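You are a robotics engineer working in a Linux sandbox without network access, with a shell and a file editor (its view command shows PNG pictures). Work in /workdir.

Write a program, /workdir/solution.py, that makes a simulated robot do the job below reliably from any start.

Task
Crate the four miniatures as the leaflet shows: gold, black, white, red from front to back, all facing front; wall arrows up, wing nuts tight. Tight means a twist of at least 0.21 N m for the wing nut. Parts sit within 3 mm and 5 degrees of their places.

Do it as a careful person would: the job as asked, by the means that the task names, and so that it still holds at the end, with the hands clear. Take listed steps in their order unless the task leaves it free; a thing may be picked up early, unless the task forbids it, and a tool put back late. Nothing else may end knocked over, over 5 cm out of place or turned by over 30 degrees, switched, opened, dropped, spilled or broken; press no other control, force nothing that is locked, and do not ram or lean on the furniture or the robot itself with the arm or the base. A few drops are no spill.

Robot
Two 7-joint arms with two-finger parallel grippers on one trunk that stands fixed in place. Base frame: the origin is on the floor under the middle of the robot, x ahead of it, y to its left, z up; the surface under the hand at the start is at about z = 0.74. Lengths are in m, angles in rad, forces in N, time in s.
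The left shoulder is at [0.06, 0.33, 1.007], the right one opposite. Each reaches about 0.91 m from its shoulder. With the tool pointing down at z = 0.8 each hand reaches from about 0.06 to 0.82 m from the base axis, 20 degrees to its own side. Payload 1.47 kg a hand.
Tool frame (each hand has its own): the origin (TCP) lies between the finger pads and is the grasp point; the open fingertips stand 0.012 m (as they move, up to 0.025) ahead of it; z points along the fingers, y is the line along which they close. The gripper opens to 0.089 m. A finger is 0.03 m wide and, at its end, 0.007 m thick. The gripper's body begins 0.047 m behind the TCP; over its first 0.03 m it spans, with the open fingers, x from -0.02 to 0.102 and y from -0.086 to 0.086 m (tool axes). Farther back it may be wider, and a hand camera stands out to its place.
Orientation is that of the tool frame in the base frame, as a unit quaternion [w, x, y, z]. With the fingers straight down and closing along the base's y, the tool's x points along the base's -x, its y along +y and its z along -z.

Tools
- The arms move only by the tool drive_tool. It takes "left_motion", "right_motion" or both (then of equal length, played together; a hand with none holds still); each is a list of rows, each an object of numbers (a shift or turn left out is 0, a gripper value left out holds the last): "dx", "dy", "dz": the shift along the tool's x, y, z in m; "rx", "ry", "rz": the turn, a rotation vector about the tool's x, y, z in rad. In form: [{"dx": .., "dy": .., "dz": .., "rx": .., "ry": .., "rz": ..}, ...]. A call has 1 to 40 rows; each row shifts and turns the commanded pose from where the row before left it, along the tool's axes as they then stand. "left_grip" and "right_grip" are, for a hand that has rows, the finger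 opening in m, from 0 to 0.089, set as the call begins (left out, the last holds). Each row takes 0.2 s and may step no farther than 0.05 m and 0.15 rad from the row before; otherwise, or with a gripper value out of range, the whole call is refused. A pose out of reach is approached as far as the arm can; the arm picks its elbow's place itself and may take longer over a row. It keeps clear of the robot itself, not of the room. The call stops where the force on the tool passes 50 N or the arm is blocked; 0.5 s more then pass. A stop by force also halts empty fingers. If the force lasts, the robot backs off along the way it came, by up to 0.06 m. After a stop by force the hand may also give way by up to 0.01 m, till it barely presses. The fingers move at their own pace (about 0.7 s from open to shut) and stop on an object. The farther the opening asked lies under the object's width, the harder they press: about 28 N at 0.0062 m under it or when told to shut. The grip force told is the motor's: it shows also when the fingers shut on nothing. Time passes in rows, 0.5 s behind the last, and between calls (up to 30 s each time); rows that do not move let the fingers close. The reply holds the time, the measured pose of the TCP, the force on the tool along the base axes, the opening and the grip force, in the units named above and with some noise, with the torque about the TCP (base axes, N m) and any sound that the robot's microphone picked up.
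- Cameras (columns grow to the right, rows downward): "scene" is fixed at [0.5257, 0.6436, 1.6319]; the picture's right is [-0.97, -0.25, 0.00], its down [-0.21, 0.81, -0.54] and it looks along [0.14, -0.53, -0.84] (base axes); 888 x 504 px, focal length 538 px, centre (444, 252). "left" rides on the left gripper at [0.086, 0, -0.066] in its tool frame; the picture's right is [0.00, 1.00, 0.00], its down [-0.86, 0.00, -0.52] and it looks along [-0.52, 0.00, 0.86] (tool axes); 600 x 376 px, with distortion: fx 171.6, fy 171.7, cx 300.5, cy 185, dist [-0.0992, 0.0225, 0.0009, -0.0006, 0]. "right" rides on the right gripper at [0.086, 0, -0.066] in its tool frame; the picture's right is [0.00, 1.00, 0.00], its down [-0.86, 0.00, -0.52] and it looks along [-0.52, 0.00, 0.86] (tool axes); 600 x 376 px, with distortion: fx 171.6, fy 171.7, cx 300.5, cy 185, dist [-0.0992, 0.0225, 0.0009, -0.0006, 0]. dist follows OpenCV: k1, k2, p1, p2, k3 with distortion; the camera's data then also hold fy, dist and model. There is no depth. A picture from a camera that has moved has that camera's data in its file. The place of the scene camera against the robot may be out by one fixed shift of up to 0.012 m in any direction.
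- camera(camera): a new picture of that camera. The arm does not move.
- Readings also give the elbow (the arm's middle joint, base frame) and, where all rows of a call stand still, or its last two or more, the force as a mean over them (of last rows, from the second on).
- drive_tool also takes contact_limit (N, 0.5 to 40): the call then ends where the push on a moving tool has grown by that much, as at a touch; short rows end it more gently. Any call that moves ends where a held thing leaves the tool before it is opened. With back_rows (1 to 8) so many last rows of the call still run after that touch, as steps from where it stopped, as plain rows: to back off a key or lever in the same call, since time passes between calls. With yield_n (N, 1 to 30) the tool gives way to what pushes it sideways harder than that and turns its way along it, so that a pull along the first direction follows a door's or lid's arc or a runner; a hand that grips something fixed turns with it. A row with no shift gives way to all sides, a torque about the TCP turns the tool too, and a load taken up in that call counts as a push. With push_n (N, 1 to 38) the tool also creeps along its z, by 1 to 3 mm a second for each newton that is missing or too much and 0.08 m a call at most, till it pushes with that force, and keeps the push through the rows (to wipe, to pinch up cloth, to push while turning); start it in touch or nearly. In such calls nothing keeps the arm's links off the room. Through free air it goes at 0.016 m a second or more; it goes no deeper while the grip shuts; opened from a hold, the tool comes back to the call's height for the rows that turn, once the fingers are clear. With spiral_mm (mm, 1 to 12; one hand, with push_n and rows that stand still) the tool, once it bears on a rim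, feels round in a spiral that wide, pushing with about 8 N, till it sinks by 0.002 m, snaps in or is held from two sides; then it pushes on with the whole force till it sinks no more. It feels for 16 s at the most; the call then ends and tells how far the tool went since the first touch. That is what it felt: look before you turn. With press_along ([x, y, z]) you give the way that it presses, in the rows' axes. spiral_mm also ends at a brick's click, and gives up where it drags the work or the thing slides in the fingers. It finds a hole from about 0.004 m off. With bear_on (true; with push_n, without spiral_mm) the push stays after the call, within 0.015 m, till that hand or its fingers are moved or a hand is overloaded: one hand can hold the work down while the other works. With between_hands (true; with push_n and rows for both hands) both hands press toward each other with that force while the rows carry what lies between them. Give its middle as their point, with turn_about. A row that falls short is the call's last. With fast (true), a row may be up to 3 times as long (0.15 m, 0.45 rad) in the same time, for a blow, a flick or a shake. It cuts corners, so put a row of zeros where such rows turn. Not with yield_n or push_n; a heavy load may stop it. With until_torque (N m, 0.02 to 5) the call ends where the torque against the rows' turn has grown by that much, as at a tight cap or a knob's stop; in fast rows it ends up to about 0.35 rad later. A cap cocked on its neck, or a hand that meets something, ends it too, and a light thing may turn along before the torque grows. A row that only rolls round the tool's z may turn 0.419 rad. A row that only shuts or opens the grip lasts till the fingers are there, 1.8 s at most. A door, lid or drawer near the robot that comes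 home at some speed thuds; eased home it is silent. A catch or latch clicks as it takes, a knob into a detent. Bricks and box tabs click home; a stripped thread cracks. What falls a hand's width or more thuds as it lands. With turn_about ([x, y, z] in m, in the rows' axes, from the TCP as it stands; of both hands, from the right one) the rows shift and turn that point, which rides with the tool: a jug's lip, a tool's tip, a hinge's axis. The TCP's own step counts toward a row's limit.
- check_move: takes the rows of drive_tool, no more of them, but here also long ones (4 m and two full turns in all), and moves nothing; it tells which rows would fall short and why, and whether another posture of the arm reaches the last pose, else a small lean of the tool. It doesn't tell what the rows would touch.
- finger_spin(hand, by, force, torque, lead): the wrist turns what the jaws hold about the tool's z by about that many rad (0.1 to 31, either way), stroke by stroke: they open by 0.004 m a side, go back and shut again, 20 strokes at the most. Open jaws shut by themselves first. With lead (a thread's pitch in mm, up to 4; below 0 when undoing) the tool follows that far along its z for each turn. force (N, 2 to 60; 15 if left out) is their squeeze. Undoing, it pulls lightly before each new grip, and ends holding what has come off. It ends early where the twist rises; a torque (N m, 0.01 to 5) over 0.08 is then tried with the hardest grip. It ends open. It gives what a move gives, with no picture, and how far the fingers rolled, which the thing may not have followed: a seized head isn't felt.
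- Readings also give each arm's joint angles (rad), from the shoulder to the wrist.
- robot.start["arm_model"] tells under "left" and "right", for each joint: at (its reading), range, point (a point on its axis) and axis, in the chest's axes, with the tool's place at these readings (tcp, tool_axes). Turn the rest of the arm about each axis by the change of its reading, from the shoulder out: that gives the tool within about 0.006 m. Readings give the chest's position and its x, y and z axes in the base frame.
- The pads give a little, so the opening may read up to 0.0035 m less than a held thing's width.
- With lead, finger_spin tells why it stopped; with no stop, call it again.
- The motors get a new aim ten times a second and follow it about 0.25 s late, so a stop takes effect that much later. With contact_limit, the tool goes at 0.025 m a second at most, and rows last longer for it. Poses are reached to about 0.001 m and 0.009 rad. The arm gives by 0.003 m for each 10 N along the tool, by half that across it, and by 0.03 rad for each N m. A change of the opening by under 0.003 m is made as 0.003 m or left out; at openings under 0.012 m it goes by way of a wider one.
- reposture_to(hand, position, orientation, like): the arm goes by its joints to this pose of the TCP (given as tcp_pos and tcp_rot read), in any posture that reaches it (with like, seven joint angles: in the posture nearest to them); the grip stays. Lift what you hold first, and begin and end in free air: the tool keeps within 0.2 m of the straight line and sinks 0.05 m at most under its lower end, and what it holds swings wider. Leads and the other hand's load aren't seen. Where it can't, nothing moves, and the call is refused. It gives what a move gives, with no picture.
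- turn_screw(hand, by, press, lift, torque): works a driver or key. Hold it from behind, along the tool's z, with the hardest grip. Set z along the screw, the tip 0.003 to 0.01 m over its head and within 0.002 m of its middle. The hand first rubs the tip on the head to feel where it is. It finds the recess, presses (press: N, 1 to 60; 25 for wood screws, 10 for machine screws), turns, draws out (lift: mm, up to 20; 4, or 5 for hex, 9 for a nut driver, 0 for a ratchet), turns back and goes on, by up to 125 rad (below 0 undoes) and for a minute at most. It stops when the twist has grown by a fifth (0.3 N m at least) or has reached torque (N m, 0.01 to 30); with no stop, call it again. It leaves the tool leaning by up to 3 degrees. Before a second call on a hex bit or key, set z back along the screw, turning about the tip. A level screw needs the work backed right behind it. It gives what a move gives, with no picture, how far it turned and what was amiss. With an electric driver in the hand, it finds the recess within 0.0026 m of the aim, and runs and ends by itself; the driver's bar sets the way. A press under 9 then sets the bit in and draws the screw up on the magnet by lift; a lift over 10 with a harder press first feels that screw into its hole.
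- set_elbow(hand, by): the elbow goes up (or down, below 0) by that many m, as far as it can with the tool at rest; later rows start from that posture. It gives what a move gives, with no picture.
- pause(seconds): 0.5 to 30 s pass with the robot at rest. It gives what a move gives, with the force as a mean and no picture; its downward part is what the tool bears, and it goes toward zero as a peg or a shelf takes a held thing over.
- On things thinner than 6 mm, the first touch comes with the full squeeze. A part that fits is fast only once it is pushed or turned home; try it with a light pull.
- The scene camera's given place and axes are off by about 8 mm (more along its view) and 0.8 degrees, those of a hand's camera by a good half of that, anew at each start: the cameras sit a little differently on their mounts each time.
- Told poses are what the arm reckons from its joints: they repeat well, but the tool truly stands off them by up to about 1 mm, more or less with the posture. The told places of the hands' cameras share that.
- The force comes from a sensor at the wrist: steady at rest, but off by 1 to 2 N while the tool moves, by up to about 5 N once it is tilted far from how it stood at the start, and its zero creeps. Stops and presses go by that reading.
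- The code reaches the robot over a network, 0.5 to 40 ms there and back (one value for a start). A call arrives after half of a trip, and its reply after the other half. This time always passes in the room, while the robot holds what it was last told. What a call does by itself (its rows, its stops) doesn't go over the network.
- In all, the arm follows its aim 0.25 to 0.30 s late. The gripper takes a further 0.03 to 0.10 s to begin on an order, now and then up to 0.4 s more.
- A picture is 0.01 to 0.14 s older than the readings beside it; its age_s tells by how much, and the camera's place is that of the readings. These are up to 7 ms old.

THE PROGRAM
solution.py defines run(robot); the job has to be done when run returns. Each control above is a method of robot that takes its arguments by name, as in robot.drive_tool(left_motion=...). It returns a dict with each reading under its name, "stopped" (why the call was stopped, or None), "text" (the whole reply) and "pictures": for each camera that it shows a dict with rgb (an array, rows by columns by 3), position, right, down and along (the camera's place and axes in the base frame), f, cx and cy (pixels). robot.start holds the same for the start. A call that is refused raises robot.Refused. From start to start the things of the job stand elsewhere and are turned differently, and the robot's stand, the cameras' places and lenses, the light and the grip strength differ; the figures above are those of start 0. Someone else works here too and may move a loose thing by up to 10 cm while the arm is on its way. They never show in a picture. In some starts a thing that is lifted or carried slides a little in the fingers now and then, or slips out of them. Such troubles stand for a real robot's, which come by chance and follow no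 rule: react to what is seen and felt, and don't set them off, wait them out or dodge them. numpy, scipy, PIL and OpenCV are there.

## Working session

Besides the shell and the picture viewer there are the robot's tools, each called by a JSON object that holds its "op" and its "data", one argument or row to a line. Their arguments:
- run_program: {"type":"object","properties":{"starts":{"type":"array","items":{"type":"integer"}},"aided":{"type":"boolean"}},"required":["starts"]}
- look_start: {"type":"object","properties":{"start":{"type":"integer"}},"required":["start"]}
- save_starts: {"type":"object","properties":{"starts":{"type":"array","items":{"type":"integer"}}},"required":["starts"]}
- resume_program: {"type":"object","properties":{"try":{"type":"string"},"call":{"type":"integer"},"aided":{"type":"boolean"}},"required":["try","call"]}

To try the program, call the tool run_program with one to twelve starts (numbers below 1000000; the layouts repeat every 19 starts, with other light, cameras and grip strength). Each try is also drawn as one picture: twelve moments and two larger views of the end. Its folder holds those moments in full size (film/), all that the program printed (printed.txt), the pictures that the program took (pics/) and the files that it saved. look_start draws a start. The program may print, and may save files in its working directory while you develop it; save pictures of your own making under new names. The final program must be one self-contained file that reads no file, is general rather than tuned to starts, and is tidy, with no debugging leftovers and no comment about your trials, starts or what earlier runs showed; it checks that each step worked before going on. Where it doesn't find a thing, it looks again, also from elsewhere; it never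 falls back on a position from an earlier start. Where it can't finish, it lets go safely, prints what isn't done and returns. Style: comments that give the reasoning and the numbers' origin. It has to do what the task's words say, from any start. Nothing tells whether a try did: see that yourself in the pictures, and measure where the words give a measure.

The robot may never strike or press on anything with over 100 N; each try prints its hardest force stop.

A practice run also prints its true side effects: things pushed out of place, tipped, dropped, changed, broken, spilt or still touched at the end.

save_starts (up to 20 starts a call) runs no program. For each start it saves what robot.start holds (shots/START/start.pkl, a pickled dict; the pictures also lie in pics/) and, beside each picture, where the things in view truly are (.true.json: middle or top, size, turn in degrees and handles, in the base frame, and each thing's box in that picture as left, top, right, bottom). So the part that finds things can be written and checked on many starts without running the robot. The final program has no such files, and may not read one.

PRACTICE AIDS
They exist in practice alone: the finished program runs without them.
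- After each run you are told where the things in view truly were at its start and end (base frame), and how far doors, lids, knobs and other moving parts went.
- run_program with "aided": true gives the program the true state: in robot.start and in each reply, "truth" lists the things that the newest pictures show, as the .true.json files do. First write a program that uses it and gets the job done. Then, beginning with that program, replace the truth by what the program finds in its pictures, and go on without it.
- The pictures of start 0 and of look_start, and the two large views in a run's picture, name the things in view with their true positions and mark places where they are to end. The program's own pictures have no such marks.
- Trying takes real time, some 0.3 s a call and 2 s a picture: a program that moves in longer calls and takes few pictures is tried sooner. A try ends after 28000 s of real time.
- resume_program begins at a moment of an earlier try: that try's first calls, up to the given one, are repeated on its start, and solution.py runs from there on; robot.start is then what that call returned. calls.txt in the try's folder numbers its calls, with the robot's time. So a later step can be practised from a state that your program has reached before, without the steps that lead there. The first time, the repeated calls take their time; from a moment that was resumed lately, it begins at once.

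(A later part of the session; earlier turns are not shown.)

```bash
cd /workdir; cat src/30_fit.py src/40_arm.py
```

```text
# ------------------------------------------------------------------ fitting models to pictures

class Thing:
    """Something with a pose: a part in the base frame, or fixed to the tool of the hand
    that holds it.  A camera's mount is a thing without a shape."""

    def __init__(self, kind, pose, shape=None):
        self.kind, self.pose, self.hand = kind, pose, None
        self.shape = shape or SHAPES.get(kind)
        self.colour = self.boxed = self.box = None
        self.seat = None        # once it is packed, its pose in the crate's frame

    @property
    def middle(self):
        return apply(self.pose, self.shape.bounds.mean(0))

    @property
    def extent(self):
        """The lowest and highest corner of an upright box round it."""
        if self.boxed is not self.pose:
            corners = apply(self.pose, self.shape.corners)
            self.boxed, self.box = self.pose, (corners.min(0), corners.max(0))
        return self.box


class View:
    """A hand camera's picture, with the tool's pose and the gripper as it then stood."""

    def __init__(self, picture, hand, mount, tool, opening):
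        self.rgb = picture["rgb"].astype(np.float32)
        self.hand, self.mount, self.tool = hand, mount, tool
        self.likely = self.own = None
        self.focal = np.array([picture["f"], picture.get("fy", picture["f"])])
        # The told centre counts from the picture's corner, array indices from a pixel's middle.
        self.centre = np.array([picture["cx"], picture["cy"]]) - 0.5
        self.lens = np.array(picture.get("dist", np.zeros(5)), float)
        # Without the camera's own housing, which would hide everything.
        self.gripper = Thing("gripper", np.eye(4), gripper_shape(opening, camera=False))
        self.gripper.hand = hand

    @property
    def camera(self):
        return self.tool @ self.mount.pose

    def to_camera(self, thing, pose=None):
        pose = thing.pose if pose is None else pose
        return inverse(self.mount.pose if thing.hand == self.hand else self.camera) @ pose

    def project(self, points):
        """Pixels of points in the camera's frame; those beside or behind it fall far outside."""
        depth = np.maximum(points[..., 2], 1e-4)
        x, y = (np.clip(points[..., k] / depth, -5, 5) for k in (0, 1))
        k1, k2, p1, p2, k3 = self.lens
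        r2 = x * x + y * y
        radial = 1 + r2 * (k1 + r2 * (k2 + r2 * k3))
        bent = np.stack([x * radial + 2 * p1 * x * y + p2 * (r2 + 2 * x * x),
                         y * radial + p1 * (r2 + 2 * y * y) + 2 * p2 * x * y], -1)
        return bent * self.focal + self.centre

    def pixels(self, points):
        """Pixels of points in the base frame."""
        return self.project(apply(inverse(self.camera), points))

    def inside(self, pixels, border=4):
        return ((pixels >= border) & (pixels < np.array(self.rgb.shape[1::-1]) - border)).all(-1)

    def colours(self, pixels, image=None):
        image = self.rgb if image is None else image
        grid = pixels.astype(np.float32).reshape(len(pixels), -1, 2)
        found = cv2.remap(image, grid, None, cv2.INTER_LINEAR, borderMode=cv2.BORDER_REPLICATE)
        return found.reshape(pixels.shape[:-1] + image.shape[2:])

    def hidden(self, points, things, but=None):
        """Which points (camera frame) lie behind the gripper or one of the things."""
        hidden = np.zeros(len(points), bool)
        for thing in [self.gripper] + [t for t in things if t.hand in (None, self.hand)]:
            back = inverse(self.to_camera(thing))
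            # The gripper's model is rough, so it hides a little more than its size.
            margin = 1.5 * MM if thing is self.gripper and thing is not but else -0.1 * MM
            hidden |= thing.shape.hides(back[:3, 3], apply(back, points), margin)
        return hidden

    def outline(self, thing, pose=None, grow=0):
        """A mask of the pixels that a thing covers."""
        mask, seen = np.zeros(self.rgb.shape[:2], np.uint8), self.to_camera(thing, pose)
        for solid in thing.shape.solids:
            points = apply(seen, solid.skin)
            points = points[np.hypot(points[:, 0], points[:, 1]) < 3 * points[:, 2]]
            if len(points) > 2:
                hull = cv2.convexHull(np.int32(self.project(points) * 16))
                cv2.fillConvexPoly(mask, hull, 1, shift=4)
        return cv2.dilate(mask, np.ones((2 * grow + 1,) * 2, np.uint8)) > 0

    def covered(self, things):
        """A mask of the pixels that the gripper or one of the things covers."""
        if self.own is None:
            self.own = self.outline(self.gripper, grow=5)
        return np.any([self.own] + [self.outline(t, grow=1) for t in things], axis=0)

    def edge_points(self, thing, things):
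        """The numbers of the thing's edge points that this picture shows."""
        shape, seen = thing.shape, self.to_camera(thing)
        sight = unit(inverse(seen)[:3, 3] - shape.points)
        f1, f2 = (sight * shape.n1).sum(1), (sight * shape.n2).sum(1)
        points = apply(seen, shape.points)
        shown = np.where(shape.outline_only, f1 * f2 < 0, np.maximum(f1, f2) > 0.05)
        shown &= self.inside(self.project(points)) & (np.abs((sight * shape.along).sum(1)) < 0.995)
        chosen = np.nonzero(shown)[0]
        others = [t for t in things if t is not thing] + [thing] * (thing is not self.gripper)
        return chosen[~self.hidden(points[chosen], others, but=thing)]


class Edges:
    """One thing's edge points in one picture, each with the colour steps found across it."""

    STEP = 0.5      # px between the samples of a profile
    CHOICES = 4     # steps kept for each point

    def __init__(self, view, thing, things, reach):
        self.view, self.thing = view, thing
        shape, seen = thing.shape, view.to_camera(thing)
        chosen = view.edge_points(thing, things)
        here = view.project(apply(seen, shape.points[chosen]))
        ahead = view.project(apply(seen, shape.points[chosen] + 0.1 * MM * shape.along[chosen]))
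        self.chosen, self.points, self.start = chosen, shape.points[chosen], here
        tangent = unit(ahead - here)
        self.normal = tangent[:, ::-1] * (1, -1)
        self.offsets = self.strength = np.zeros((0, self.CHOICES))
        if len(chosen):
            self.search(tangent, reach)

    def search(self, tangent, reach):
        across = np.arange(-reach - 1.5, reach + 1.6, self.STEP)
        grid = (self.start[:, None, None] + across[None, :, None, None] * self.normal[:, None, None]
                + np.array([-1.2, 0, 1.2])[None, None, :, None] * tangent[:, None, None])
        profile = self.view.colours(grid).mean(2)
        # The step over 2 px, as a share of the brightness there: shade then counts like light.
        rise = np.linalg.norm(profile[:, 4:] - profile[:, :-4], axis=2)
        rise += np.linalg.norm(profile[:, 3:-1] - profile[:, 1:-3], axis=2)
        left, mid, right = rise[:, :-2], rise[:, 1:-1], rise[:, 2:]
        share = np.where((mid > left) & (mid >= right), mid, 0) / (profile[:, 3:-3].sum(2) + 90)
        best = np.argsort(-share, axis=1)[:, :self.CHOICES]
        left, mid, right, share = (np.take_along_axis(a, best, 1) for a in (left, mid, right, share))
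        peak = 0.5 * (left - right) / np.minimum(left - 2 * mid + right, -1e-6)
        self.offsets = across[3:-3][best] + self.STEP * peak.clip(-0.5, 0.5)
        # Grain and wood figure give shares of about 0.02, true edges 0.05 to 0.5.
        self.strength = share ** 2 / (share ** 2 + 0.05 ** 2)

    def misfit(self, width):
        """Each point's distance (px) from its likeliest step, that step's weight, and
        how the distance changes as the point moves in the camera's frame."""
        points = apply(self.view.to_camera(self.thing), self.points)
        moved = self.view.project(points[:, None] + np.r_[np.zeros((1, 3)), 1e-5 * np.eye(3)])
        across = ((moved - self.start[:, None]) * self.normal[:, None]).sum(2)
        errors = across[:, :1] - self.offsets
        weights = self.strength / (1 + (errors / width) ** 2) ** 2
        best = weights.argmax(1)[:, None]
        return (np.take_along_axis(errors, best, 1)[:, 0], np.take_along_axis(weights, best, 1)[:, 0],
                (across[:, 1:] - across[:, :1]) / 1e-5, points)


def fit(views, targets, free, things, reaches=(6, 3, 2)):
    """Moves the free things until the targets' edges lie on the pictures' colour steps.

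    free maps each thing that may move to how far it is expected to (three shifts and three
    turns in its own frame; 0 holds one still).  things may hide edges.  reaches are the
    search widths (px) of the rounds.  Returns for each target the share of its shown edge
    points that found a step, and their number."""
    order = list(free)
    slack = np.concatenate([np.array(free[t], float) for t in order]) if order else np.zeros(0)
    loose = slack > 0
    first = [t.pose for t in order]
    for reach in reaches:
        groups = [Edges(view, target, things, reach) for view in views for target in targets
                  if target.kind != "gripper" or target is view.gripper]
        groups = [g for g in groups if len(g.points)]
        for width in np.geomspace(reach, max(reach / 3, 0.8), 5 if order else 0):
            normal = np.diag(1 / slack[loose] ** 2)
            drift = np.concatenate([as_six(inverse(a) @ t.pose) for a, t in zip(first, order)])
            pull = drift[loose] / slack[loose] ** 2
            for group in groups:
                errors, weights, slope, points = group.misfit(width)
                rates = np.zeros((len(errors), len(slack)))
                for k, thing in enumerate(order):
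                    if thing is group.thing:
                        own = slope @ group.view.to_camera(thing)[:3, :3]
                        rates[:, 6 * k:6 * k + 6] = np.c_[own, np.cross(group.points, own)]
                    elif thing is group.view.mount:
                        rates[:, 6 * k:6 * k + 6] = -np.c_[slope, np.cross(points, slope)]
                rates = rates[:, loose]
                normal += rates.T @ (rates * weights[:, None]) / width ** 2
                pull += rates.T @ (errors * weights) / width ** 2
            step = np.zeros(len(slack))
            step[loose] = -np.linalg.solve(normal, pull)
            for k, thing in enumerate(order):
                thing.pose = thing.pose @ nudge(step[6 * k:6 * k + 6])
    support = []
    for target in targets:
        weights = np.concatenate([g.misfit(1.5)[1] for g in groups if g.thing is target] + [[]])
        support.append((weights.sum() / max(len(weights), 1), len(weights)))
    return support


# ------------------------------------------------------------------ the arms

# The hand camera's place on the tool as the robot tells it; calibration corrects it.
TOLD_MOUNT = shift(0.0864, 0, -0.066) @ turn(-0.426, -0.4256, 1.528)
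OPEN = 0.089
ROW_KEYS = ("dx", "dy", "dz", "rx", "ry", "rz")


def pointing_down(point, yaw, lean=0.0):
    """A tool pose with the camera on the side that yaw names; lean lifts that side."""
    return flat(*point, yaw) @ turn(x=np.pi) @ turn(y=lean)


def between(a, b, share):
    """The pose that far along the straight way from a to b."""
    pose = a @ turn(*share * as_six(inverse(a) @ b)[3:])
    pose[:3, 3] = a[:3, 3] + share * (b[:3, 3] - a[:3, 3])
    return pose


class Linkage:
    """An arm's joints, from the robot's own arm model."""

    MOVING = [0, 1, 3, 4, 5, 6]     # the third joint stays at 0, which keeps the elbow upright
    STRAIGHTEST = 0.65              # the elbow is straight at 0.4 rad, and stiff to steer near it

    def __init__(self, start, hand):
        model, chest = start["arm_model"][hand], np.array(start["chest axes"]).T
        self.at, self.range = np.array(model["at"]), np.array(model["range"])
        self.points = np.array(model["point"]) @ chest.T + start["chest position"]
        self.axes = unit(np.array(model["axis"]) @ chest.T)
        self.tool = np.eye(4)
        self.tool[:3, :3] = Rotation.from_matrix(chest @ np.array(model["tool_axes"]).T).as_matrix()
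        self.tool[:3, 3] = chest @ model["tcp"] + start["chest position"]
        self.shoulder = self.points[1]
        # The wrist lies behind the TCP and beside the tool's axis, at most a stretched arm from the shoulder.
        wrist = apply(inverse(self.tool), self.points[5])
        self.behind, self.beside = wrist[2], np.hypot(*wrist[:2])
        self.stretch = np.linalg.norm(self.forward(self.STRAIGHTEST * np.eye(7)[3])[1][5] - self.shoulder)
        self.wrist_up = -np.sign(self.axes[6] @ self.tool[:3, 2])

    def forward(self, angles):
        """The tool's pose, and each joint's place and axis."""
        turned, moved = np.eye(3), np.zeros(3)
        points, axes = np.empty((7, 3)), np.empty((7, 3))
        for k, change in enumerate(angles - self.at):
            points[k], axes[k] = turned @ self.points[k] + moved, turned @ self.axes[k]
            turned = turned @ cv2.Rodrigues(self.axes[k] * change)[0]
            moved = points[k] - turned @ self.points[k]
        pose = np.eye(4)
        pose[:3, :3], pose[:3, 3] = turned @ self.tool[:3, :3], turned @ self.tool[:3, 3] + moved
        return pose, points, axes

    def bulges(self, angles):
        """Balls (middle, radius) that cover the links; the elbow's motor stands out by 0.125 m."""
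        _, points, axes = self.forward(angles)
        balls = [np.r_[points[joint] + share * (points[joint + 1] - points[joint]) + side * aside * axes[axis], radius]
                 for joint, share, axis, aside, radius in ((1, 0.0, 1, 0.03, 0.07), (1, 0.6, 1, 0.02, 0.06),
                                                           (3, 0.0, 3, 0.065, 0.06), (3, 0.35, 3, 0.05, 0.05),
                                                           (3, 0.7, 3, 0.01, 0.05), (5, 0.0, 5, 0.03, 0.052),
                                                           (5, 1.0, 5, 0.0, 0.045))
                 for side in SIDES]
        return np.array(balls + [np.r_[points[6] + up * axes[6] * self.wrist_up, 0.048] for up in (0.05, 0.1)])

    def may_reach(self, pose):
        """A quick test: the tool doesn't point upward, and the wrist is within the stretched arm's length."""
        x, y, z = apply(inverse(pose), self.shoulder)
        return pose[2, 2] < -0.3 and np.hypot(np.hypot(x, y) - self.beside, z - self.behind) < self.stretch

    def solve(self, pose, near=None):
        """The elbow-up joint angles for a pose, or None where it lies beyond safe reach."""
        if not self.may_reach(pose):
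            return None
        if near is None:
            x, y, _ = pose[:3, 3] - 0.2 * pose[:3, 2] - self.shoulder
            bearing, sense = np.arctan2(y, x), np.sign(self.axes[0, 2])
            roll = wrap(bearing - np.arctan2(pose[0, 1], -pose[1, 1]))
            angles = np.array([sense * bearing, 0.2, 0, 1.7, 0, 1.2, sense * roll])
        else:
            angles = near * [1, 1, 0, 1, 1, 1, 1]
        for _ in range(25):
            tool, points, axes = self.forward(angles)
            error = np.r_[pose[:3, 3] - tool[:3, 3], cv2.Rodrigues(pose[:3, :3] @ tool[:3, :3].T)[0].ravel()]
            if np.abs(error).max() < 2e-4:
                angles[6] = wrap(angles[6]) if near is None else angles[6]
                inside = (angles > self.range[:, 0] + 0.08) & (angles < self.range[:, 1] - 0.08)
                # A straight wrist (0 rad) would make its neighbours spin.
                return angles if inside.all() and angles[3] > self.STRAIGHTEST and angles[5] > 0.15 else None
            rates = np.c_[np.cross(axes, tool[:3, 3] - points), axes][self.MOVING].T
            step = rates.T @ np.linalg.solve(rates @ rates.T + 1e-5 * np.eye(6), error)
            angles[self.MOVING] += step * min(1, 0.4 / np.abs(step).max())
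        return None


class Arm:
    """One arm with its gripper and camera."""

    def __init__(self, robot, hand):
        self.robot, self.hand, self.reply = robot, hand, robot.start
        self.linkage = Linkage(robot.start, hand)
        self.mount = Thing("mount", TOLD_MOUNT)
        # The place told with a picture is the finer one; the plain readings lie up to 1 mm off it.
        self.offset = np.zeros(3)
        self.aim = self.pose
        self.held = None
        # Parked, the hand stands high on its own side, out of the other's way.
        side = np.sign(self.linkage.shoulder[1])
        self.park = self.linkage.solve(pointing_down((0.38, 0.36 * side, 1.07), max(side, 0) * 40 * DEG))
        self.parked, self.parked_hull = False, self.hull(self.park)

    def hull(self, angles):
        """Balls (middle, radius) round the links and the gripper."""
        hand = apply(self.linkage.forward(angles)[0], [(0, 0, -0.03), (0, 0, -0.11), (0.08, 0, -0.08)])
        return np.vstack([self.linkage.bulges(angles), np.c_[hand, (0.07, 0.07, 0.04)]])

    def read(self, name):
        return np.array(self.reply[f"{self.hand}_{name}"], float)

    @property
    def pose(self):
        pose = shift(*self.read("tcp_pos") + self.offset)
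        pose[:3, :3] = Rotation.from_quat(np.roll(self.read("tcp_rot"), -1)).as_matrix()
        return pose

    @property
    def angles(self):
        return self.read("joint angles")

    @property
    def opening(self):
        return float(self.read("grip_width"))

    def drive(self, poses, opening=None, **options):
        """Leads the tool through the poses, one a row.  True if nothing stopped it."""
        for first in range(0, len(poses), 40):
            piece = poses[first:first + 40]
            rows = [dict(zip(ROW_KEYS, as_six(inverse(a) @ b).tolist()))
                    for a, b in zip([self.aim] + piece, piece)]
            if opening is not None:
                options[f"{self.hand}_grip"] = float(np.clip(opening, 0, OPEN))
            self.reply = self.robot.drive_tool(**{f"{self.hand}_motion": rows}, **options)
            # Rows count from the last commanded pose, but after a stop from where the tool is.
            distance, angle = gap(piece[-1], self.pose)
            astray = self.reply["stopped"] or distance > 6 * MM or angle > 3 * DEG
            self.aim = self.pose if astray else piece[-1]
            if astray:
                return False
        return True

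    def move(self, *goals, step=0.025, **options):
        """Straight moves, ending with two still rows, which give a steady force reading."""
        poses = [self.aim]
        for goal in goals:
            start = poses[-1]
            distance, angle = gap(start, goal)
            count = int(max(distance / step, angle / 0.1)) + 1
            poses += [between(start, goal, (k + 1) / count) for k in range(count)]
        return self.drive(poses[1:] + [poses[-1]] * 2, **options)

    def centre(self, goal):
        """Brings the tool to a pose as exactly as it goes: the joints settle in steps of about 1 mm,
        but are read finely.  Returns the shift of the aim that this took."""
        extra = np.zeros(3)
        for _ in range(5):
            if not self.move(shift(*extra) @ goal):
                break
            off = goal[:3, 3] - self.pose[:3, 3]
            if np.linalg.norm(off[:2]) < 0.3 * MM:
                break
            extra = (extra + 0.7 * off).clip(-1.5 * MM, 1.5 * MM)
        return shift(*extra)

    def swing(self, angles):
        """Goes to a posture by its joints.  Rows would let the elbow wander toward the room's wall."""
        goal = self.linkage.forward(angles)[0]
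        quaternion = np.roll(Rotation.from_matrix(goal[:3, :3]).as_quat(), 1)
        try:
            self.reply = self.robot.reposture_to(hand=self.hand, position=(goal[:3, 3] - self.offset).tolist(),
                                                 orientation=quaternion.tolist(), like=angles.tolist())
        except self.robot.Refused:
            return False
        arrived = not self.reply["stopped"] and gap(goal, self.pose)[0] < 6 * MM
        self.aim = goal if arrived else self.pose
        return arrived

    def grip(self, opening):
        self.drive([self.aim], opening)

    def look(self):
        return self.view(self.robot.camera(camera=self.hand)["pictures"][self.hand])

    def view(self, picture):
        camera = shift(*picture["position"])
        axes = np.array([picture[k] for k in ("right", "down", "along")]).T
        camera[:3, :3] = Rotation.from_matrix(axes).as_matrix()
        tool = camera @ inverse(TOLD_MOUNT)
        change = tool[:3, 3] - self.pose[:3, 3]
        self.offset, self.aim = self.offset + change, shift(*change) @ self.aim
        return View(picture, self.hand, self.mount, tool, self.opening)
```

```bash
cd /workdir; cat src/50_find.py
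```

```text
# ------------------------------------------------------------------ finding things

# A colour is told by three logarithms against the mat's colour in the same camera, which takes
# out light and colour cast: green, red over green, blue over green.  Middle and spread of each:
COLOURS = {
    "mat": ((-0.05, 0.0, 0.0), (0.35, 0.05, 0.05)),
    "bench": ((-0.05, 0.43, -0.24), (0.25, 0.06, 0.06)),
    "wood": ((0.38, 0.34, -0.17), (0.22, 0.06, 0.06)),
    "black comb": ((-0.6, 0.21, 0.18), (0.3, 0.06, 0.06)),
    "blue comb": ((0.15, -0.19, 0.42), (0.45, 0.08, 0.09)),
    "batten": ((-0.4, 0.46, -0.03), (0.3, 0.08, 0.08)),
    "paper": ((0.7, 0.22, 0.08), (0.25, 0.06, 0.08)),
    "gold": ((0.2, 0.45, -0.8), (0.5, 0.12, 0.25)),
    "red": ((-0.4, 1.0, 0.09), (0.5, 0.3, 0.1)),
}


def features(view):
    red, green, blue = np.log((cv2.GaussianBlur(view.rgb, (0, 0), 0.7) + 3) / np.float32(view.mount.colour + 3)).transpose(2, 0, 1)
    return np.array([green, red - green, blue - green])


def likeness(view, *names):
    """For each pixel, how likely it has one of these colours rather than another."""
    if view.likely is None:
        seen = features(view).transpose(1, 2, 0)
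        scores = {name: np.exp(-0.5 * (((seen - np.float32(middle)) / np.float32(spread)) ** 2).sum(-1))
                  for name, (middle, spread) in COLOURS.items()}
        total = sum(scores.values()) + 0.003        # the rest is "none of them"
        view.likely = {name: score / total for name, score in scores.items()}
    return sum(view.likely[name] for name in names)


class Chart:
    """A level grid, in which several pictures are laid over each other.
    What the known things or the fingers cover is left out."""

    def __init__(self, frame, xs, ys, cell, views, known=()):
        self.frame, self.cell, self.views = frame, cell, views
        self.xs, self.ys = np.arange(*xs, cell), np.arange(*ys, cell)
        self.grid = np.stack(np.meshgrid(self.xs, self.ys, [0.0], indexing="ij"), -1)[:, :, 0]
        self.bare = [np.float32(~view.covered(known)) for view in views]

    def draw(self, layers, height):
        """The mean of each view's layers at that height, near views counting most, and where any shows it."""
        total, weights = 0.0, 1e-9
        for view, bare in zip(self.views, self.bare):
            points = apply(inverse(view.camera) @ self.frame @ shift(z=height), self.grid)
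            pixels = view.project(points)
            weight = view.inside(pixels) * view.colours(pixels, bare) / np.linalg.norm(points, axis=-1) ** 3
            total = total + weight * np.array([view.colours(pixels, np.float32(a)) for a in layers(view)])
            weights = weights + weight
        return *np.float32(total / weights), np.float32(weights > 1)

    def oddness(self, height):
        """How far each cell's colour is from its surroundings (0 to 1), and where it is shown.
        The board's rim and the wood's grain run along the chart's axes, so a median along
        one of them keeps these and loses only small things.  Shade counts little."""
        *layers, shown = self.draw(features, height)
        layers, distances = np.array(layers), []
        for axis in (1, 2):
            index = np.arange(layers.shape[axis])
            copies = [layers.take(index + round(k * 0.009 / self.cell), axis, mode="clip") for k in range(-4, 5)]
            distances.append((((layers - np.median(copies, axis=0)).T / (0.4, 0.07, 0.07)).T ** 2).sum(0))
        distance = np.min(distances, axis=0)
        return np.float32(distance / (distance + 1)), shown

    def mean(self, values, shown, kernel, doubt=0.15):
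        """The values' mean under the kernel; it shrinks where little of the kernel is shown."""
        kernel = np.float32(kernel / kernel.sum())
        total, count = (cv2.filter2D(a, -1, kernel, borderType=cv2.BORDER_CONSTANT) for a in (values * shown, shown))
        return total / (count * (1 - doubt) + doubt)

    def rectangles(self, inner, outer, shown, size, yaws, allowed, count, border=8 * MM):
        """The best places, as (score, pose), for a rectangle that is inner within and outer round it."""
        half = int((np.hypot(*size) / 2 + 1.5 * border) / self.cell) + 2
        x, y = np.mgrid[-half:half + 1, -half:half + 1] * self.cell
        scores = []
        for yaw in yaws:
            outside = np.maximum(np.abs(x * np.cos(yaw) + y * np.sin(yaw)) - size[0] / 2,
                                 np.abs(y * np.cos(yaw) - x * np.sin(yaw)) - size[1] / 2)
            scores.append(self.mean(inner, shown, outside < 0)
                          * self.mean(outer, shown, (outside > self.cell) & (outside < self.cell + border)))
        best, yaws, found = np.max(scores, axis=0) * allowed, yaws[np.argmax(scores, axis=0)], []
        for _ in range(count):
            row, column = np.unravel_index(best.argmax(), best.shape)
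            place = flat(self.xs[row], self.ys[column], 0, yaws[row, column])
            found.append((best[row, column], self.frame @ place))
            best[(np.abs(apply(inverse(place), self.grid)[..., :2]) < 0.8 * np.array(size)).all(-1)] = 0
        return found


def find_board(views, height):
    """The green mat with wood round it, somewhere ahead where both arms can work.  Colour cast moves
    red over green by less than the 0.4 that lies between the two, so this needs no reference colour."""
    def layers(view):
        redness = np.log((view.rgb[..., 0] + 3) / (view.rgb[..., 1] + 3))
        return redness < 0.06, redness > 0.15

    chart = Chart(shift(z=height), (0.05, 1.0), (-0.8, 0.8), 5 * MM, views)
    (score, place), = chart.rectangles(*chart.draw(layers, 0), 2 * MM * np.array(MAT), np.arange(-20, 21, 2) * DEG,
                                       np.abs(chart.ys) < 0.25, 1, 20 * MM)
    # Parts cover about half of the mat, so the board scores 0.35 to 0.5.
    return place if score > 0.25 else None


def mat_colour(views, board):
    spots = apply(board.pose, [(x * MM, y * MM, 0) for x in range(-150, 150, 10) for y in range(-410, 410, 10)])
    seen = np.vstack([v.colours(p)[v.inside(p)] for v in views for p in [v.pixels(spots)]])
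    return np.median(seen[(seen[:, 1] > 0.96 * seen[:, 0]) & (seen[:, 1] > seen[:, 2]) & (seen[:, 1] > 30)], axis=0)


GROUND = ("mat", "bench", "wood")
PAINT = {"black comb": ("black comb",), "blue comb": ("blue comb",), "batten": ("batten",),
         "lid": ("wood",), "crate": ("wood",), "wall": ("wood",)}
# The rolls about its length in which each kind of part can come to rest, in degrees.
RESTS = {"black comb": (0, 90, -90, 180), "blue comb": (0, 90, -90, 180), "batten": (0, 90),
         "lid": (0,), "crate": (0,), "nut": (0, 90, -90, 180)}


def resting(kind, roll):
    """A part's pose over the middle of the spot on which it rests, and its size as it lies."""
    rolled = turn(x=roll * DEG)
    corners = apply(rolled, SHAPES[kind].corners)
    low, high = corners.min(0), corners.max(0)
    return shift(*-(low + high)[:2] / 2, -low[2]) @ rolled, high - low


def nearest_views(views, point, count=3):
    showing = [v for v in views if v.inside(v.pixels(point), 25) and not v.covered([])[tuple(np.int32(v.pixels(point))[::-1])]]
    return sorted(showing, key=lambda v: np.linalg.norm(v.camera[:3, 3] - point))[:count]


def agreement(thing, views, things):
    """How much of a part's outline has its colour, less what has it just outside."""
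    inside, outside = [], []
    for view in views:
        body, bare = view.outline(thing), ~view.covered([t for t in things if t is not thing and t.kind != "board"])
        like = 1 - likeness(view, *GROUND) if thing.kind == "nut" else likeness(view, *PAINT[thing.kind])
        inside.append(like[body & bare])
        outside.append(like[view.outline(thing, grow=4) & ~view.outline(thing, grow=1) & bare])
    inside, outside = np.concatenate(inside), np.concatenate(outside)
    return inside.sum() / (len(inside) + 20) - outside.sum() / (len(outside) + 20)


def overhangs(thing, board):
    corners = apply(inverse(board.pose) @ thing.pose, thing.shape.corners)
    return (np.abs(corners[:, :2]) / MM - MAT).max() > BOARD_RIM


def slack_at_rest(thing, board):
    """How far a fit may move a part that lies about.  On the board it lies level;
    over the board's edge it may be rolled or lie lower."""
    sunk, rolled = (0.004, 0.1) if overhangs(thing, board) else (0.0007, 0.005)
    upright = np.abs(thing.pose[2, :3]) > 0.7
    return np.r_[np.where(upright, sunk, 0.004), np.where(upright, 0.05, [rolled, rolled / 3, rolled / 3])]


def settle(kind, place, views, board, things):
    """Tries each way in which a part may lie at this place.  Returns the best as (score, thing)."""
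    tries, odds = [], []
    for roll, spin in itertools.product(RESTS[kind], (0, 90) if kind in ("lid", "crate") else (0,)):
        thing = Thing(kind, place @ turn(z=spin * DEG) @ resting(kind, roll)[0])
        tries.append(thing)
        if overhangs(thing, board) and kind not in ("lid", "crate"):
            # With one side on the bench, 9 mm lower, it is rolled by about 20 degrees.
            tries += [Thing(kind, place @ shift(z=-6 * MM) @ resting(kind, roll + 18 * side)[0]) for side in SIDES]
        odds += [0.85 if roll else 1.0] * (len(tries) - len(odds))      # in doubt, it is right side up
    scores = [fit(views, [t], {t: slack_at_rest(t, board)}, things, (7, 4, 2))[0][0] * agreement(t, views, things) * odd
              for t, odd in zip(tries, odds)]
    if DEBUG: print(kind,np.round(scores,2),[int(np.degrees(np.arccos(t.pose[2,2]))) for t in tries])
    return max(scores), tries[np.argmax(scores)]


def search(kind, chart, board, things, allowed, count):
    """The likeliest parts of a kind in a chart, best first.  The colour gives places;
    the model's edges then tell the exact pose, and which side is up."""
    height = {"lid": LID_THICK, "crate": FLOOR}.get(kind, SHAPES[kind].bounds[1, 2] / MM * 0.7) * MM
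    inner, shown = chart.draw(lambda view: [likeness(view, *PAINT[kind])], height)
    places = chart.rectangles(inner, 1 - inner, shown, resting(kind, 0)[1][:2], np.arange(0, 180, 5) * DEG,
                              allowed, count + 1)
    found = []
    for score, place in places:
        if score > 0.15 and len(found) < count:
            # True parts score 0.3 to 0.85, patches of like colour up to 0.2.
            score, thing = settle(kind, place, nearest_views(chart.views, place[:3, 3], 4), board, things)
            found += [thing] * int(score > 0.25)
    return found


def settle_nut(place, views, board, things):
    """The nut near a place, as (score, thing).  It is bright metal that mirrors the mat, so it is told
    by being unlike its surroundings: each way it may lie is drawn as each camera would see it on the
    ground, and the best matches are fitted by their edges."""
    x, y, _ = apply(inverse(board.pose), place[:3, 3])
    outside = max(abs(x) / MM - MAT[0], abs(y) / MM - MAT[1]) - BOARD_RIM
    ground = board.pose @ shift(x, y, -np.clip(outside / 2, 0, BOARD_THICK) * MM)
    maps = []
    for view in views:
        odd, shown = Chart(ground, (-0.05, 0.0505), (-0.05, 0.0505), MM, [view], things).oddness(0)
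        maps.append((odd - 0.45) * shown)

    def match(pose):
        """The score for each shift by up to 12 mm."""
        total = 0
        for view, odd in zip(views, maps):
            eye, mask = apply(inverse(ground), view.camera[:3, 3]), np.zeros((77, 77), np.uint8)
            for solid in SHAPES["nut"].solids:
                rays = apply(pose, solid.corners) - eye
                cells = (eye - rays * eye[2] / rays[:, 2:])[:, 1::-1] / MM + 38
                cv2.fillConvexPoly(mask, cv2.convexHull(np.int32(cells * 16)), 1, shift=4)
            total = total + cv2.matchTemplate(odd, np.float32(mask), cv2.TM_CCORR)
        return total / len(views)

    tries = []
    for roll, yaws in ((0, range(0, 180, 15)), (90, range(0, 360, 15)), (180, range(0, 180, 15))):
        rest, matches = resting("nut", roll)[0], []
        for yaw in yaws:
            scores = match(turn(z=yaw * DEG) @ rest)
            row, column = np.unravel_index(scores.argmax(), scores.shape)
            matches.append((scores.max(), flat((row - 12) * MM, (column - 12) * MM, 0, yaw * DEG) @ rest))
        for _, pose in sorted(matches, key=lambda m: -m[0])[:2 if roll < 180 else 1]:
            nut = Thing("nut", ground @ pose)
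            slack = slack_at_rest(nut, board) * [0.5, 0.5, 0.5, 3, 3, 3]
            slack[3:] = slack[3:].clip(0.1 if roll else 0, None)        # lying, it rocks on its round body
            (support, _), = fit(views, [nut], {nut: slack}, things, (3, 2, 2))
            cover = match(inverse(ground) @ nut.pose)[12, 12]
            tries.append((support ** 2 * max(cover, 0) ** 0.5 / 10, nut))
            if DEBUG: print('   ',roll,'%.2f %.0f'%(support,cover),end='')
    if DEBUG: print()
    return max(tries, key=lambda t: t[0])


def search_nuts(chart, board, things, allowed, count):
    odd, shown = chart.oddness(4 * MM)
    cells = apply(chart.frame @ shift(z=6 * MM), chart.grid).reshape(-1, 3)
    bare = np.all([t.shape.clearance(apply(inverse(t.pose), cells), 0.01) > 5 * MM for t in things], axis=0).reshape(odd.shape)
    found = []
    for score, place in chart.rectangles(odd, 1 - odd, shown * bare, (0.02, 0.02), np.zeros(1), allowed & bare, count + 5):
        if score > 0.25 and all(gap(place, nut.pose)[0] > 0.018 for _, nut in found):
            others = things + [nut for score, nut in found if score > 0.2]
            found.append(settle_nut(place, nearest_views(chart.views, place[:3, 3]), board, others))
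    return sorted(found, key=lambda f: -f[0])


def bench_edges(views, board):
    """Where the bench ends in front of the board and on its right, there at the room's wall (board's frame)."""
    chart = Chart(board.pose, (-0.4, 0.15), (-0.9, 0.4), 4 * MM, views)
    wood, shown = chart.draw(lambda view: [likeness(view, "bench", "wood")], -BOARD_THICK * MM)
    edges = []
    for axis, (places, across) in enumerate(((chart.xs, chart.ys), (chart.ys, chart.xs))):
        beside = np.abs(across) < MAT[1 - axis] * MM
        seen, wooden = (a.compress(beside, 1 - axis).sum(1 - axis) for a in (shown, wood * shown))
        ended = (wooden < 0.25 * seen) & (places < -(MAT[axis] + BOARD_RIM + 20) * MM)
        edges.append(places[ended].max(initial=places[0]))
    return edges


def face_colour(thing, views, things, xs, ys, zs, normal):
    """The median colour features of a patch (mm) on a part's face, or None if no picture shows it."""
    spots, seen = np.array(list(itertools.product(xs, ys, zs))) * MM, np.zeros((0, 3))
    for view in views:
        pose = view.to_camera(thing)
        points = apply(pose, spots)
        pixels = view.project(points)
        # At a glancing angle the patch would be only a few pixels deep.
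        facing = -points @ pose[:3, :3] @ normal / (points ** 2).sum(1) > 1.2
        good = facing & view.inside(pixels) & ~view.hidden(points, [t for t in things if t is not thing])
        if good.any():
            seen = np.vstack([seen, view.colours(pixels[good], features(view).transpose(1, 2, 0))])
    return np.median(seen, axis=0) if len(seen) >= len(spots) / 2 else None


def frame_colour(frame, views, things):
    """Gold lacks blue, red lacks green; black and white differ by brightness alone."""
    seen = face_colour(frame, views, things, range(-55, 56, 10), (-2, 0, 2), (FRAME_HEIGHT,), (0, 0, 1))
    if seen is None:
        return None
    green, red, blue = seen
    return "gold" if blue < -0.35 else "red" if red > 0.6 else "white" if green > 0.2 else "black"


def faces_forward(frame, views, things):
    """Whether the picture is on the model's -y side: its sky is grey or blue, the back is brown."""
    votes = []
    for side in SIDES:
        seen = face_colour(frame, views, things, range(-40, 41, 10), (5 * side,), (56, 62, 68), (0, side, 0))
        if seen is not None:
            votes.append(side * (seen[1] - seen[2] - 0.42))
    if DEBUG: print('  facing',np.array(votes))
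    return sum(votes) > 0 if votes else None


def arrows_up(wall, views, things):
    """The arrows stand on a red bar 35 mm over the wall's lower edge; the same spot under the upper edge is bare."""
    for side in SIDES:
        low, high = (face_colour(wall, views, things, (-4, 0, 4), (2.5 * side,), zs, (0, side, 0))
                     for zs in ((34, 35, 36), (76, 77, 78)))
        if DEBUG and low is not None and high is not None: print('  arrows',low[1]-high[1])
        if low is not None and high is not None and abs(low[1] - high[1]) > 0.08:
            return low[1] > high[1]
    return None


def rack_places(kind, board):
    y = FRAME_RACK_Y if kind == "miniature" else WALL_RACK_Y
    return [board.pose @ flat(x * MM, y * MM, 0, -np.pi / 2) for x in RACK_X]


# A part in a rack is held across, leans a little, and can slide along.
IN_RACK = (0.01, 0.001, 0.0007, 0.01, 0.003, 0.005)
DEBUG=0
```

```bash
cd /workdir; cat src/60_plan.py src/70_job.py
```

```text
# ------------------------------------------------------------------ planning

Hold = collections.namedtuple("Hold", "pose width cost")        # the tool in the part's frame
Way = collections.namedtuple("Way", "poses angles opening cost")  # from a grasp up into free air
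Move = collections.namedtuple("Move", "arm hold source goal target")

# Where the fingers take each kind of part, in mm: its width, the heights of the fingertips over
# its underside, and the places along it; best first.  Tips stay 1.5 mm or more over what it rests on.
GRIPS = {
    "black comb": (26, (9, 13), (0, 32, -32)),
    "blue comb": (26, (16.5,), (0, 32, -32)),
    "miniature": (13, (72, 78), (0, 25, -25)),
    "wall": (5, (95, 101.5), (0, 25, -25)),
    "lid": (18, (8,), (0, 20, -20)),
    "batten": (18, (1.8, 3.5), (0, 30, -30)),
    "nut": (2.5, (NUT_BODY + 0.7,), (0,)),
}
FINGER = 15.0       # half a finger's width, mm


def hold_at(tips, yaw, lean, width, cost):
    """The hold that has the middle of the fingertips' edge at this point (mm)."""
    pose = pointing_down(np.array(tips) * MM, yaw, lean * DEG) @ shift(z=-tip_reach(width * MM))
    return Hold(pose, width * MM, cost)


@functools.lru_cache(maxsize=None)
def holds(kind):
    """The ways to hold a part, best first.  A lean along the part brings far and near places into reach."""
    width, heights, places = GRIPS[kind]
    found = []
    for yaw, lean, height, along in itertools.product((0, np.pi), range(-40, 70, 10), heights, places):
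        # With a lean, one corner of the tip is the lowest; it keeps that height.  A nut's round body
        # lies under the tip's middle, not under the corner.
        rise = (6.5 if kind == "nut" else FINGER) * abs(np.sin(lean * DEG))
        if kind != "nut" or abs(lean) <= 30:
            found.append(hold_at((along, 0, height + rise), yaw, lean, width,
                                 (lean / 20) ** 2 + abs(along) / 12 + heights.index(height) - lean / 400))
    # To stand a part up that lies on its side, the fingers close along it and come in aslant.
    for side, camera, slant in itertools.product(SIDES, SIDES, (30, 35, 45, 55, 70, 90)):
        sine, cosine = np.sin(slant * DEG), np.cos(slant * DEG)
        if kind == "black comb" and slant < 60:     # the middle tooth; one corner over the ground, one over the back
            y, z, width = FINGER * cosine - 11.5, FINGER * sine + COMB_BACK + 1.5, 18
        elif kind == "nut":     # the wing tips (at z = 16), as deep in the pad's corner as the ground allows
            deep = 5.3 / (sine + cosine)
            aside = FINGER - deep if slant < 90 else 0
            y, z, width = aside * cosine - deep * sine, 16 - aside * sine - deep * cosine, 32
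        else:
            continue
        found.append(hold_at((0, side * y, z), side * camera * np.pi / 2, -camera * slant, width, 6 + slant / 15))
    return sorted(found, key=lambda hold: hold.cost)


class Room:
    """What is known to stand where, and ways for the arms through it."""

    ROOMY = 0.025       # kept on swings, whose exact path the robot chooses
    CLOSE = 0.0008      # kept by the fingers on straight moves

    def __init__(self, arms):
        self.arms, self.things, self.fixtures = arms, [], []

    def furnish(self, board, front, right):
        """The bench, the wall on its right, the shelves (from 1.45 m) and the leaflet.  That stands anywhere
        behind the board and leans back by more than 30 degrees, so a wedge along the board is kept free."""
        back, top = MAT[0] + BOARD_RIM + 5, (1.45 - board.pose[2, 3]) / MM
        solids = (box((front / MM, 900), (-900, 900), (-60, -BOARD_THICK), drawn=False),
                  box((-1200, 900), (right / MM - 100, right / MM), (-300, 900), drawn=False),
                  box((-900, 900), (-900, 900), (top, top + 100), drawn=False),
                  slab(((back, -BOARD_THICK), (back + 190, 300), (900, 300), (900, -BOARD_THICK)), (-300, 700), drawn=False))
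        self.fixtures = [Thing("fixture", board.pose, Shape([solid])) for solid in solids]

    def near(self, low, high, skip):
        """The standing things whose bounds reach into a box."""
        return [t for t in self.things + self.fixtures if t.hand is None and t not in skip
                and (t.extent[0] < high).all() and (t.extent[1] > low).all()]

    def clearance(self, movers, skip=(), far=ROOMY):
        """How near the (shape, pose) pairs come to anything, up to far."""
        for shape, pose in movers:
            skin = apply(pose, shape.skin)
            for thing in self.near(skin.min(0) - far, skin.max(0) + far, skip):
                far = min(far, thing.shape.clearance(apply(inverse(thing.pose), skin), far).min(),
                          shape.clearance(apply(inverse(pose) @ thing.pose, thing.shape.skin), far).min())
                if far <= 0:
                    return far
        return far

    def link_clearance(self, arm, angles):
        """How near an arm's links come to the room and to the other arm."""
        balls, least = arm.linkage.bulges(angles), self.ROOMY
        for thing in self.near(balls[:, :3].min(0) - 0.1, balls[:, :3].max(0) + 0.1, ()):
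            least = min(least, (thing.shape.clearance(apply(inverse(thing.pose), balls[:, :3])) - balls[:, 3]).min())
        mine, theirs = arm.hull(angles), next(a for a in self.arms if a is not arm).parked_hull
        return min(least, (np.linalg.norm(mine[:, None, :3] - theirs[:, :3], axis=2) - mine[:, 3:] - theirs[:, 3]).min())

    def posture(self, arm, tool, near=None):
        """Joint angles for a tool pose with the links clear, or None.  Folded back farther than
        1.2 rad at the shoulder, the robot refuses to swing."""
        angles = arm.linkage.solve(tool, near)
        return angles if angles is not None and angles[1] > -1.2 and self.link_clearance(arm, angles) > 0.012 else None

    def way(self, arm, part, pose, hold):
        """The way by which an arm lifts a part from this pose (or brings it there), or None."""
        tool = pose @ hold.pose
        angles = self.posture(arm, tool)
        if angles is None:
            return None
        # Under 12 mm the fingers would go by way of a wider opening.
        for cost, opening in enumerate(np.maximum(hold.width + np.array([0.014, 0.009, 0.005]), 0.013)):
            gripper = gripper_shape(opening)
            if all(self.clearance([(gripper, shift(z=z) @ tool)], [part], 0.003) > self.CLOSE for z in (0, 0.015)):
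                break
        else:
            return None
        # Better an arm on its own side, with the wrist's roll far from its stops.
        crossed = -tool[1, 3] * np.sign(arm.linkage.shoulder[1])
        cost = 0.4 * cost + 15 * max(crossed - 0.15, 0) + 0.3 * max(abs(angles[6]) - 2.4, 0)
        poses, carried, free = [tool], inverse(hold.pose), None
        inward = unit((arm.linkage.shoulder - tool[:3, 3]) * (1, 1, 0))
        while len(poses) < 20:
            # Straight up while that is in reach; then, once the part is free, up and toward the shoulder.
            for step in (np.array([0, 0, 0.02]), 0.02 * inward + (0, 0, 0.01)):
                tool = shift(*step) @ poses[-1]
                movers = [(gripper, tool), (part.shape, tool @ carried)]
                higher = self.posture(arm, tool, angles)
                if higher is not None and self.clearance(movers[:1 + step[:2].any()], [part], 0.005) > (
                        0.004 if step[:2].any() else self.CLOSE):
                    cost += 0.15 * step[:2].any()
                    break
            else:
                return free
            poses, angles = poses + [tool], higher
            if tool[2, 3] - poses[0][2, 3] > 0.075 and self.clearance(movers, [part]) >= self.ROOMY:
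                free = Way(poses, angles, opening, cost)
                low = np.vstack([apply(at, shape.corners) for shape, at in movers]).min(0)
                if not self.near(np.r_[tool[:2, 3] - 0.13, low[2] - self.ROOMY], tool[:3, 3] + 0.13, [part] + self.fixtures):
                    break
        return free

    def best_move(self, part, pose, goals):
        """The cheapest way for one arm to take a part from this pose to one of the goals, or None."""
        best, least = None, np.inf
        for hold in holds(part.kind):
            if hold.cost >= least:
                break
            for arm in self.arms:
                tools = [at @ hold.pose for at in goals]
                if not arm.linkage.may_reach(pose @ hold.pose) or not any(map(arm.linkage.may_reach, tools)):
                    continue
                source = self.way(arm, part, pose, hold)
                for goal in goals if source else ():
                    target = self.way(arm, part, goal, hold)
                    if target:
                        cost = hold.cost + source.cost + target.cost + 0.1 * np.abs(source.angles - target.angles).max()
                        if cost < least:
                            best, least = Move(arm, hold, source, goal, target), cost
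                        if len(goals) > 4:
                            break
            least -= 0.05 if best else 0        # a fair move ends the search soon
        return best

    def route(self, arm, goal):
        """Postures that lead to the goal with room all round, or None; raising the shoulder gives the detours."""
        def room(angles):
            tool = arm.linkage.forward(angles)[0]
            movers = [(gripper_shape(arm.opening), tool)] + ([(arm.held.shape, tool @ arm.held.pose)] if arm.held else [])
            return min(self.clearance(movers), self.link_clearance(arm, angles) + 0.008)

        def free(a, b):
            count = int(np.abs((b - a) * (12, 12, 8, 10, 6, 6, 4)).max()) + 1
            return all(room(a + (b - a) * (k + 1) / count) > needed for k in range(count))

        start = arm.angles
        needed, raised = min(0.018, 0.8 * room(start), 0.8 * room(goal)), -np.eye(7)[1]
        options = [[]] + [vias for up in (0.15, -0.1, 0.3, 0.5) for vias in (
            [(start + goal) / 2 + up * raised], [start + up * raised], [goal + up * raised],
            [start + up * raised, goal + up * raised])] + [[arm.park], [start + 0.3 * raised, arm.park, goal + 0.3 * raised]]
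        for vias in options:
            if all(via[1] > -1.25 for via in vias) and all(map(free, [start] + vias, vias + [goal])):
                return vias + [goal]
        return None

    def camera_posture(self, arm, point, distance, yaw):
        """A posture from which the camera looks down at a point, about as asked; or None."""
        for farther, aside, lean in itertools.product((1, 1.15, 1.35), (0, 25, -25, 55, -55), (20, 5, 35, -10, 50)):
            tool = pointing_down((0, 0, 0), yaw + aside * DEG, lean * DEG)
            camera = tool @ TOLD_MOUNT
            tool[:3, 3] = point - camera[:3, 3] - farther * distance * camera[:3, 2]
            angles = self.posture(arm, tool)
            if angles is not None and self.clearance([(gripper_shape(arm.opening), tool)]) >= self.ROOMY:
                return angles
        return None


# ------------------------------------------------------------------ the cell: moving about and looking

class Trouble(Exception):
    """A step did not work out."""


LOOSE_PARTS = {"lid": 1, "blue comb": 2, "black comb": 2, "batten": 2, "nut": 4}
# How far fits may move a camera's mount, and the board or the crate; both stand level.
MOUNT_SLACK = (0.005, 0.005, 0.005, 0.01, 0.01, 0.01)
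LEVEL = (0.004, 0.004, 0.003, 0.002, 0.002, 0.02)


def note(*a): pass


class Cell:
    """The arms, and what they have found on the bench."""

    def __init__(self, robot):
        self.robot = robot
        self.arms = self.left, self.right = [Arm(robot, hand) for hand in ("left", "right")]
        self.room = Room(self.arms)
        self.things = self.room.things
        self.board = self.crate = self.edges = None

    def parts(self, kind, placed=False):
        return [t for t in self.things if t.kind == kind and (t.seat is not None) == placed]

    def go(self, arm, angles):
        """Swings an arm to a posture, with the other one parked."""
        for other in self.arms:
            if other is not arm and angles is not arm.park and not other.parked:
                self.go(other, other.park)
        for _ in range(3):
            route = self.room.route(arm, angles)
            if route and all(map(arm.swing, route)):
                arm.parked = angles is arm.park
                return
            note('go failed', arm.hand, arm.angles, angles, route, arm.reply['stopped'])
            arm.parked = False
            arm.move(shift(z=0.04) @ arm.pose, contact_limit=10)
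        raise Trouble(f"the {arm.hand} arm found no way")

    def look_at(self, arm, point, distance, yaw):
        """A list with one picture of a point, or with none if the arm can't look there."""
        angles = self.room.camera_posture(arm, np.array(point), distance, yaw * DEG)
        if angles is None:
            return []
        self.go(arm, angles)
        return [arm.look()]

    def scan(self, arm, spots, distance):
        """Pictures of (x, y, yaw) spots on the board."""
        return [view for x, y, yaw in spots
                for view in self.look_at(arm, apply(self.board.pose, (x, y, 0)), distance, yaw)]

    def place_board(self, views):
        pose = find_board(views, 0.74 + BOARD_THICK * MM)
        if pose is not None:
            self.board = Thing("board", pose)
            for arm in self.arms:
                arm.mount.colour = mat_colour([v for v in views if v.hand == arm.hand], self.board)
            self.edges = bench_edges(views, self.board)
            self.room.furnish(self.board, *self.edges)
        return pose is not None

    def chart(self, views, cell, around=None):
        """A chart of the bench, or of 0.25 m of it round a point, and where on it something can lie."""
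        xs, ys = (self.edges[0] - 0.05, 0.27), (self.edges[1], 0.47)
        if around is not None:
            xs, ys = (np.clip(np.add(at, (-0.25, 0.25)), *limits)
                      for at, limits in zip(apply(inverse(self.board.pose), around), (xs, ys)))
        known = [t for t in self.things if t is not self.board and t.hand is None]
        chart = Chart(self.board.pose, xs, ys, cell, views, known)
        return chart, known, (chart.xs[:, None] > self.edges[0] + 0.005) & (chart.xs[:, None] < 0.2) & (chart.ys > self.edges[1] + 0.02)

    def find(self, kind, views, count, around=None):
        """Up to that many parts of a kind that are not known yet."""
        chart, known, allowed = self.chart(views, 2 * MM if kind == "nut" else 3 * MM, around)
        if kind == "nut":
            return [nut for score, nut in search_nuts(chart, self.board, known, allowed, count)[:count] if score > 0.18]
        return search(kind, chart, self.board, known + [self.board], allowed, count)

    def survey(self):
        """Finds the board, calibrates the cameras on it and on the crate, and finds all parts."""
        views = [arm.view(self.robot.start["pictures"][arm.hand]) for arm in self.arms]
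        if not self.place_board(views):
            for arm in self.arms:
                arm.swing(arm.park)
                views.append(arm.look())
            if not self.place_board(views):
                raise Trouble("the board is not in sight")
        # Until the parts are known, all over the board counts as taken up to the studs' height.
        self.things.append(Thing("fixture", self.board.pose, Shape([box((-200, 200), (-500, 430), (0, 140), drawn=False)])))
        views += self.scan(self.right, [(0, -0.25, 0)], 0.42) + self.scan(self.left, [(0, 0.25, 0)], 0.42)
        self.place_board(views)
        racked = [Thing(kind, pose) for kind in ("miniature", "wall") for pose in rack_places(kind, self.board)]
        self.things[:] = [self.board] + racked
        self.crate = self.spot_crate(views)
        self.things.append(self.crate)
        views += self.scan(self.left, [(0.04, 0.27, 0), (-0.06, 0.27, 0)], 0.32)
        middle = apply(self.crate.pose, (0, 0, 0.06))
        for arm, yaws in ((self.left, (70, 0, -100)), (self.right, (100, 0, -70))):
            views += [view for yaw in yaws for view in self.look_at(arm, middle - (0.04, 0, 0), 0.26, yaw)]
        self.calibrate(views[2:])
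        views += self.scan(self.right, [(-0.09, -0.16, 0), (0.08, -0.2, 20), (0.06, -0.4, 20), (-0.09, -0.4, 0)], 0.28)
        self.sort_racks(racked, views[2:])
        self.find_loose(views[2:], LOOSE_PARTS)
        self.refine(views[2:])

    def spot_crate(self, views):
        """The crate's floor is a wooden square like the lid, but lies nearer the board's middle."""
        chart, _, allowed = self.chart(views, 4 * MM)
        wood, shown = chart.draw(lambda view: [likeness(view, "wood", "bench")], FLOOR * MM)
        (score, place), = chart.rectangles(wood, 1 - wood, shown, (0.176, 0.176), np.arange(-20, 21, 4) * DEG,
                                           (np.abs(chart.xs[:, None]) < 0.1) & (np.abs(chart.ys) < 0.12), 1)
        note('crate', score, as_six(inverse(self.board.pose) @ place) * 1000)
        if score < 0.15:
            raise Trouble("the crate is not in sight")
        return Thing("crate", place)

    def calibrate(self, views):
        """The mounts are up to 20 mm off.  Crate and board bring them close; only then are the fingers,
        which lie so near that they shift by many pixels, found where the model has them."""
        free = {self.crate: LEVEL, self.board: LEVEL, **{arm.mount: MOUNT_SLACK for arm in self.arms}}
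        known = [self.crate, self.board]
        for targets, reaches in ((known, (14, 9, 5, 3)), (known + [v.gripper for v in views], (8, 5, 3, 2))):
            support = fit(views, targets, free, self.things, reaches)
        note('calibrated', np.round([s[0] for s in support], 2), [as_six(inverse(TOLD_MOUNT) @ a.mount.pose) * 1000 for a in self.arms])
        if min(support[0][0], support[1][0]) < 0.5:
            raise Trouble("the cameras could not be calibrated")
        self.edges = bench_edges(views, self.board)
        self.room.furnish(self.board, *self.edges)

    def sort_racks(self, racked, views):
        places = [pose for kind in ("miniature", "wall") for pose in rack_places(kind, self.board)]
        for part, part.pose in zip(racked, places):
            near = nearest_views(views, part.middle, 4)
            support = fit(near, [part], {part: IN_RACK}, self.things)[0][0]
            if part.kind == "miniature":
                part.colour = frame_colour(part, near, self.things)
            note(part.kind, part.colour, round(support, 2))

    def find_loose(self, views, counts):
        """Finds the parts that lie about; for any that are missing, it looks again from elsewhere."""
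        for spots in ([], [(-0.14, -0.05, 40), (-0.14, -0.3, -40), (0.1, -0.3, 50), (0, -0.48, -30)], [(-0.14, 0.15, 0), (0, 0.3, 40)]):
            for x, y, yaw in spots:
                views = views + self.scan(self.right if y < 0 else self.left, [(x, y, yaw)], 0.25)
            missing = {kind: count - sum(t.kind == kind for t in self.things) for kind, count in counts.items()}
            for kind, count in missing.items():
                found = self.find(kind, views, count) if count else []
                self.things += found
                missing[kind] -= len(found)
            note('missing', missing)
            if not any(missing.values()):
                return

    def refine(self, views):
        """All parts and both mounts together: the more is seen from different places, the better the mounts."""
        parts = [t for t in self.things if t.kind in GRIPS and t.kind != "nut"]
        free = {t: IN_RACK if t.kind in ("miniature", "wall") else slack_at_rest(t, self.board) for t in parts}
        free.update({self.crate: LEVEL, self.board: LEVEL, **{arm.mount: MOUNT_SLACK for arm in self.arms}})
        fit(views, parts + [self.crate, self.board] + [v.gripper for v in views], free, self.things, (3, 2))
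        note('refined', [as_six(inverse(TOLD_MOUNT) @ a.mount.pose) * 1000 for a in self.arms])
```

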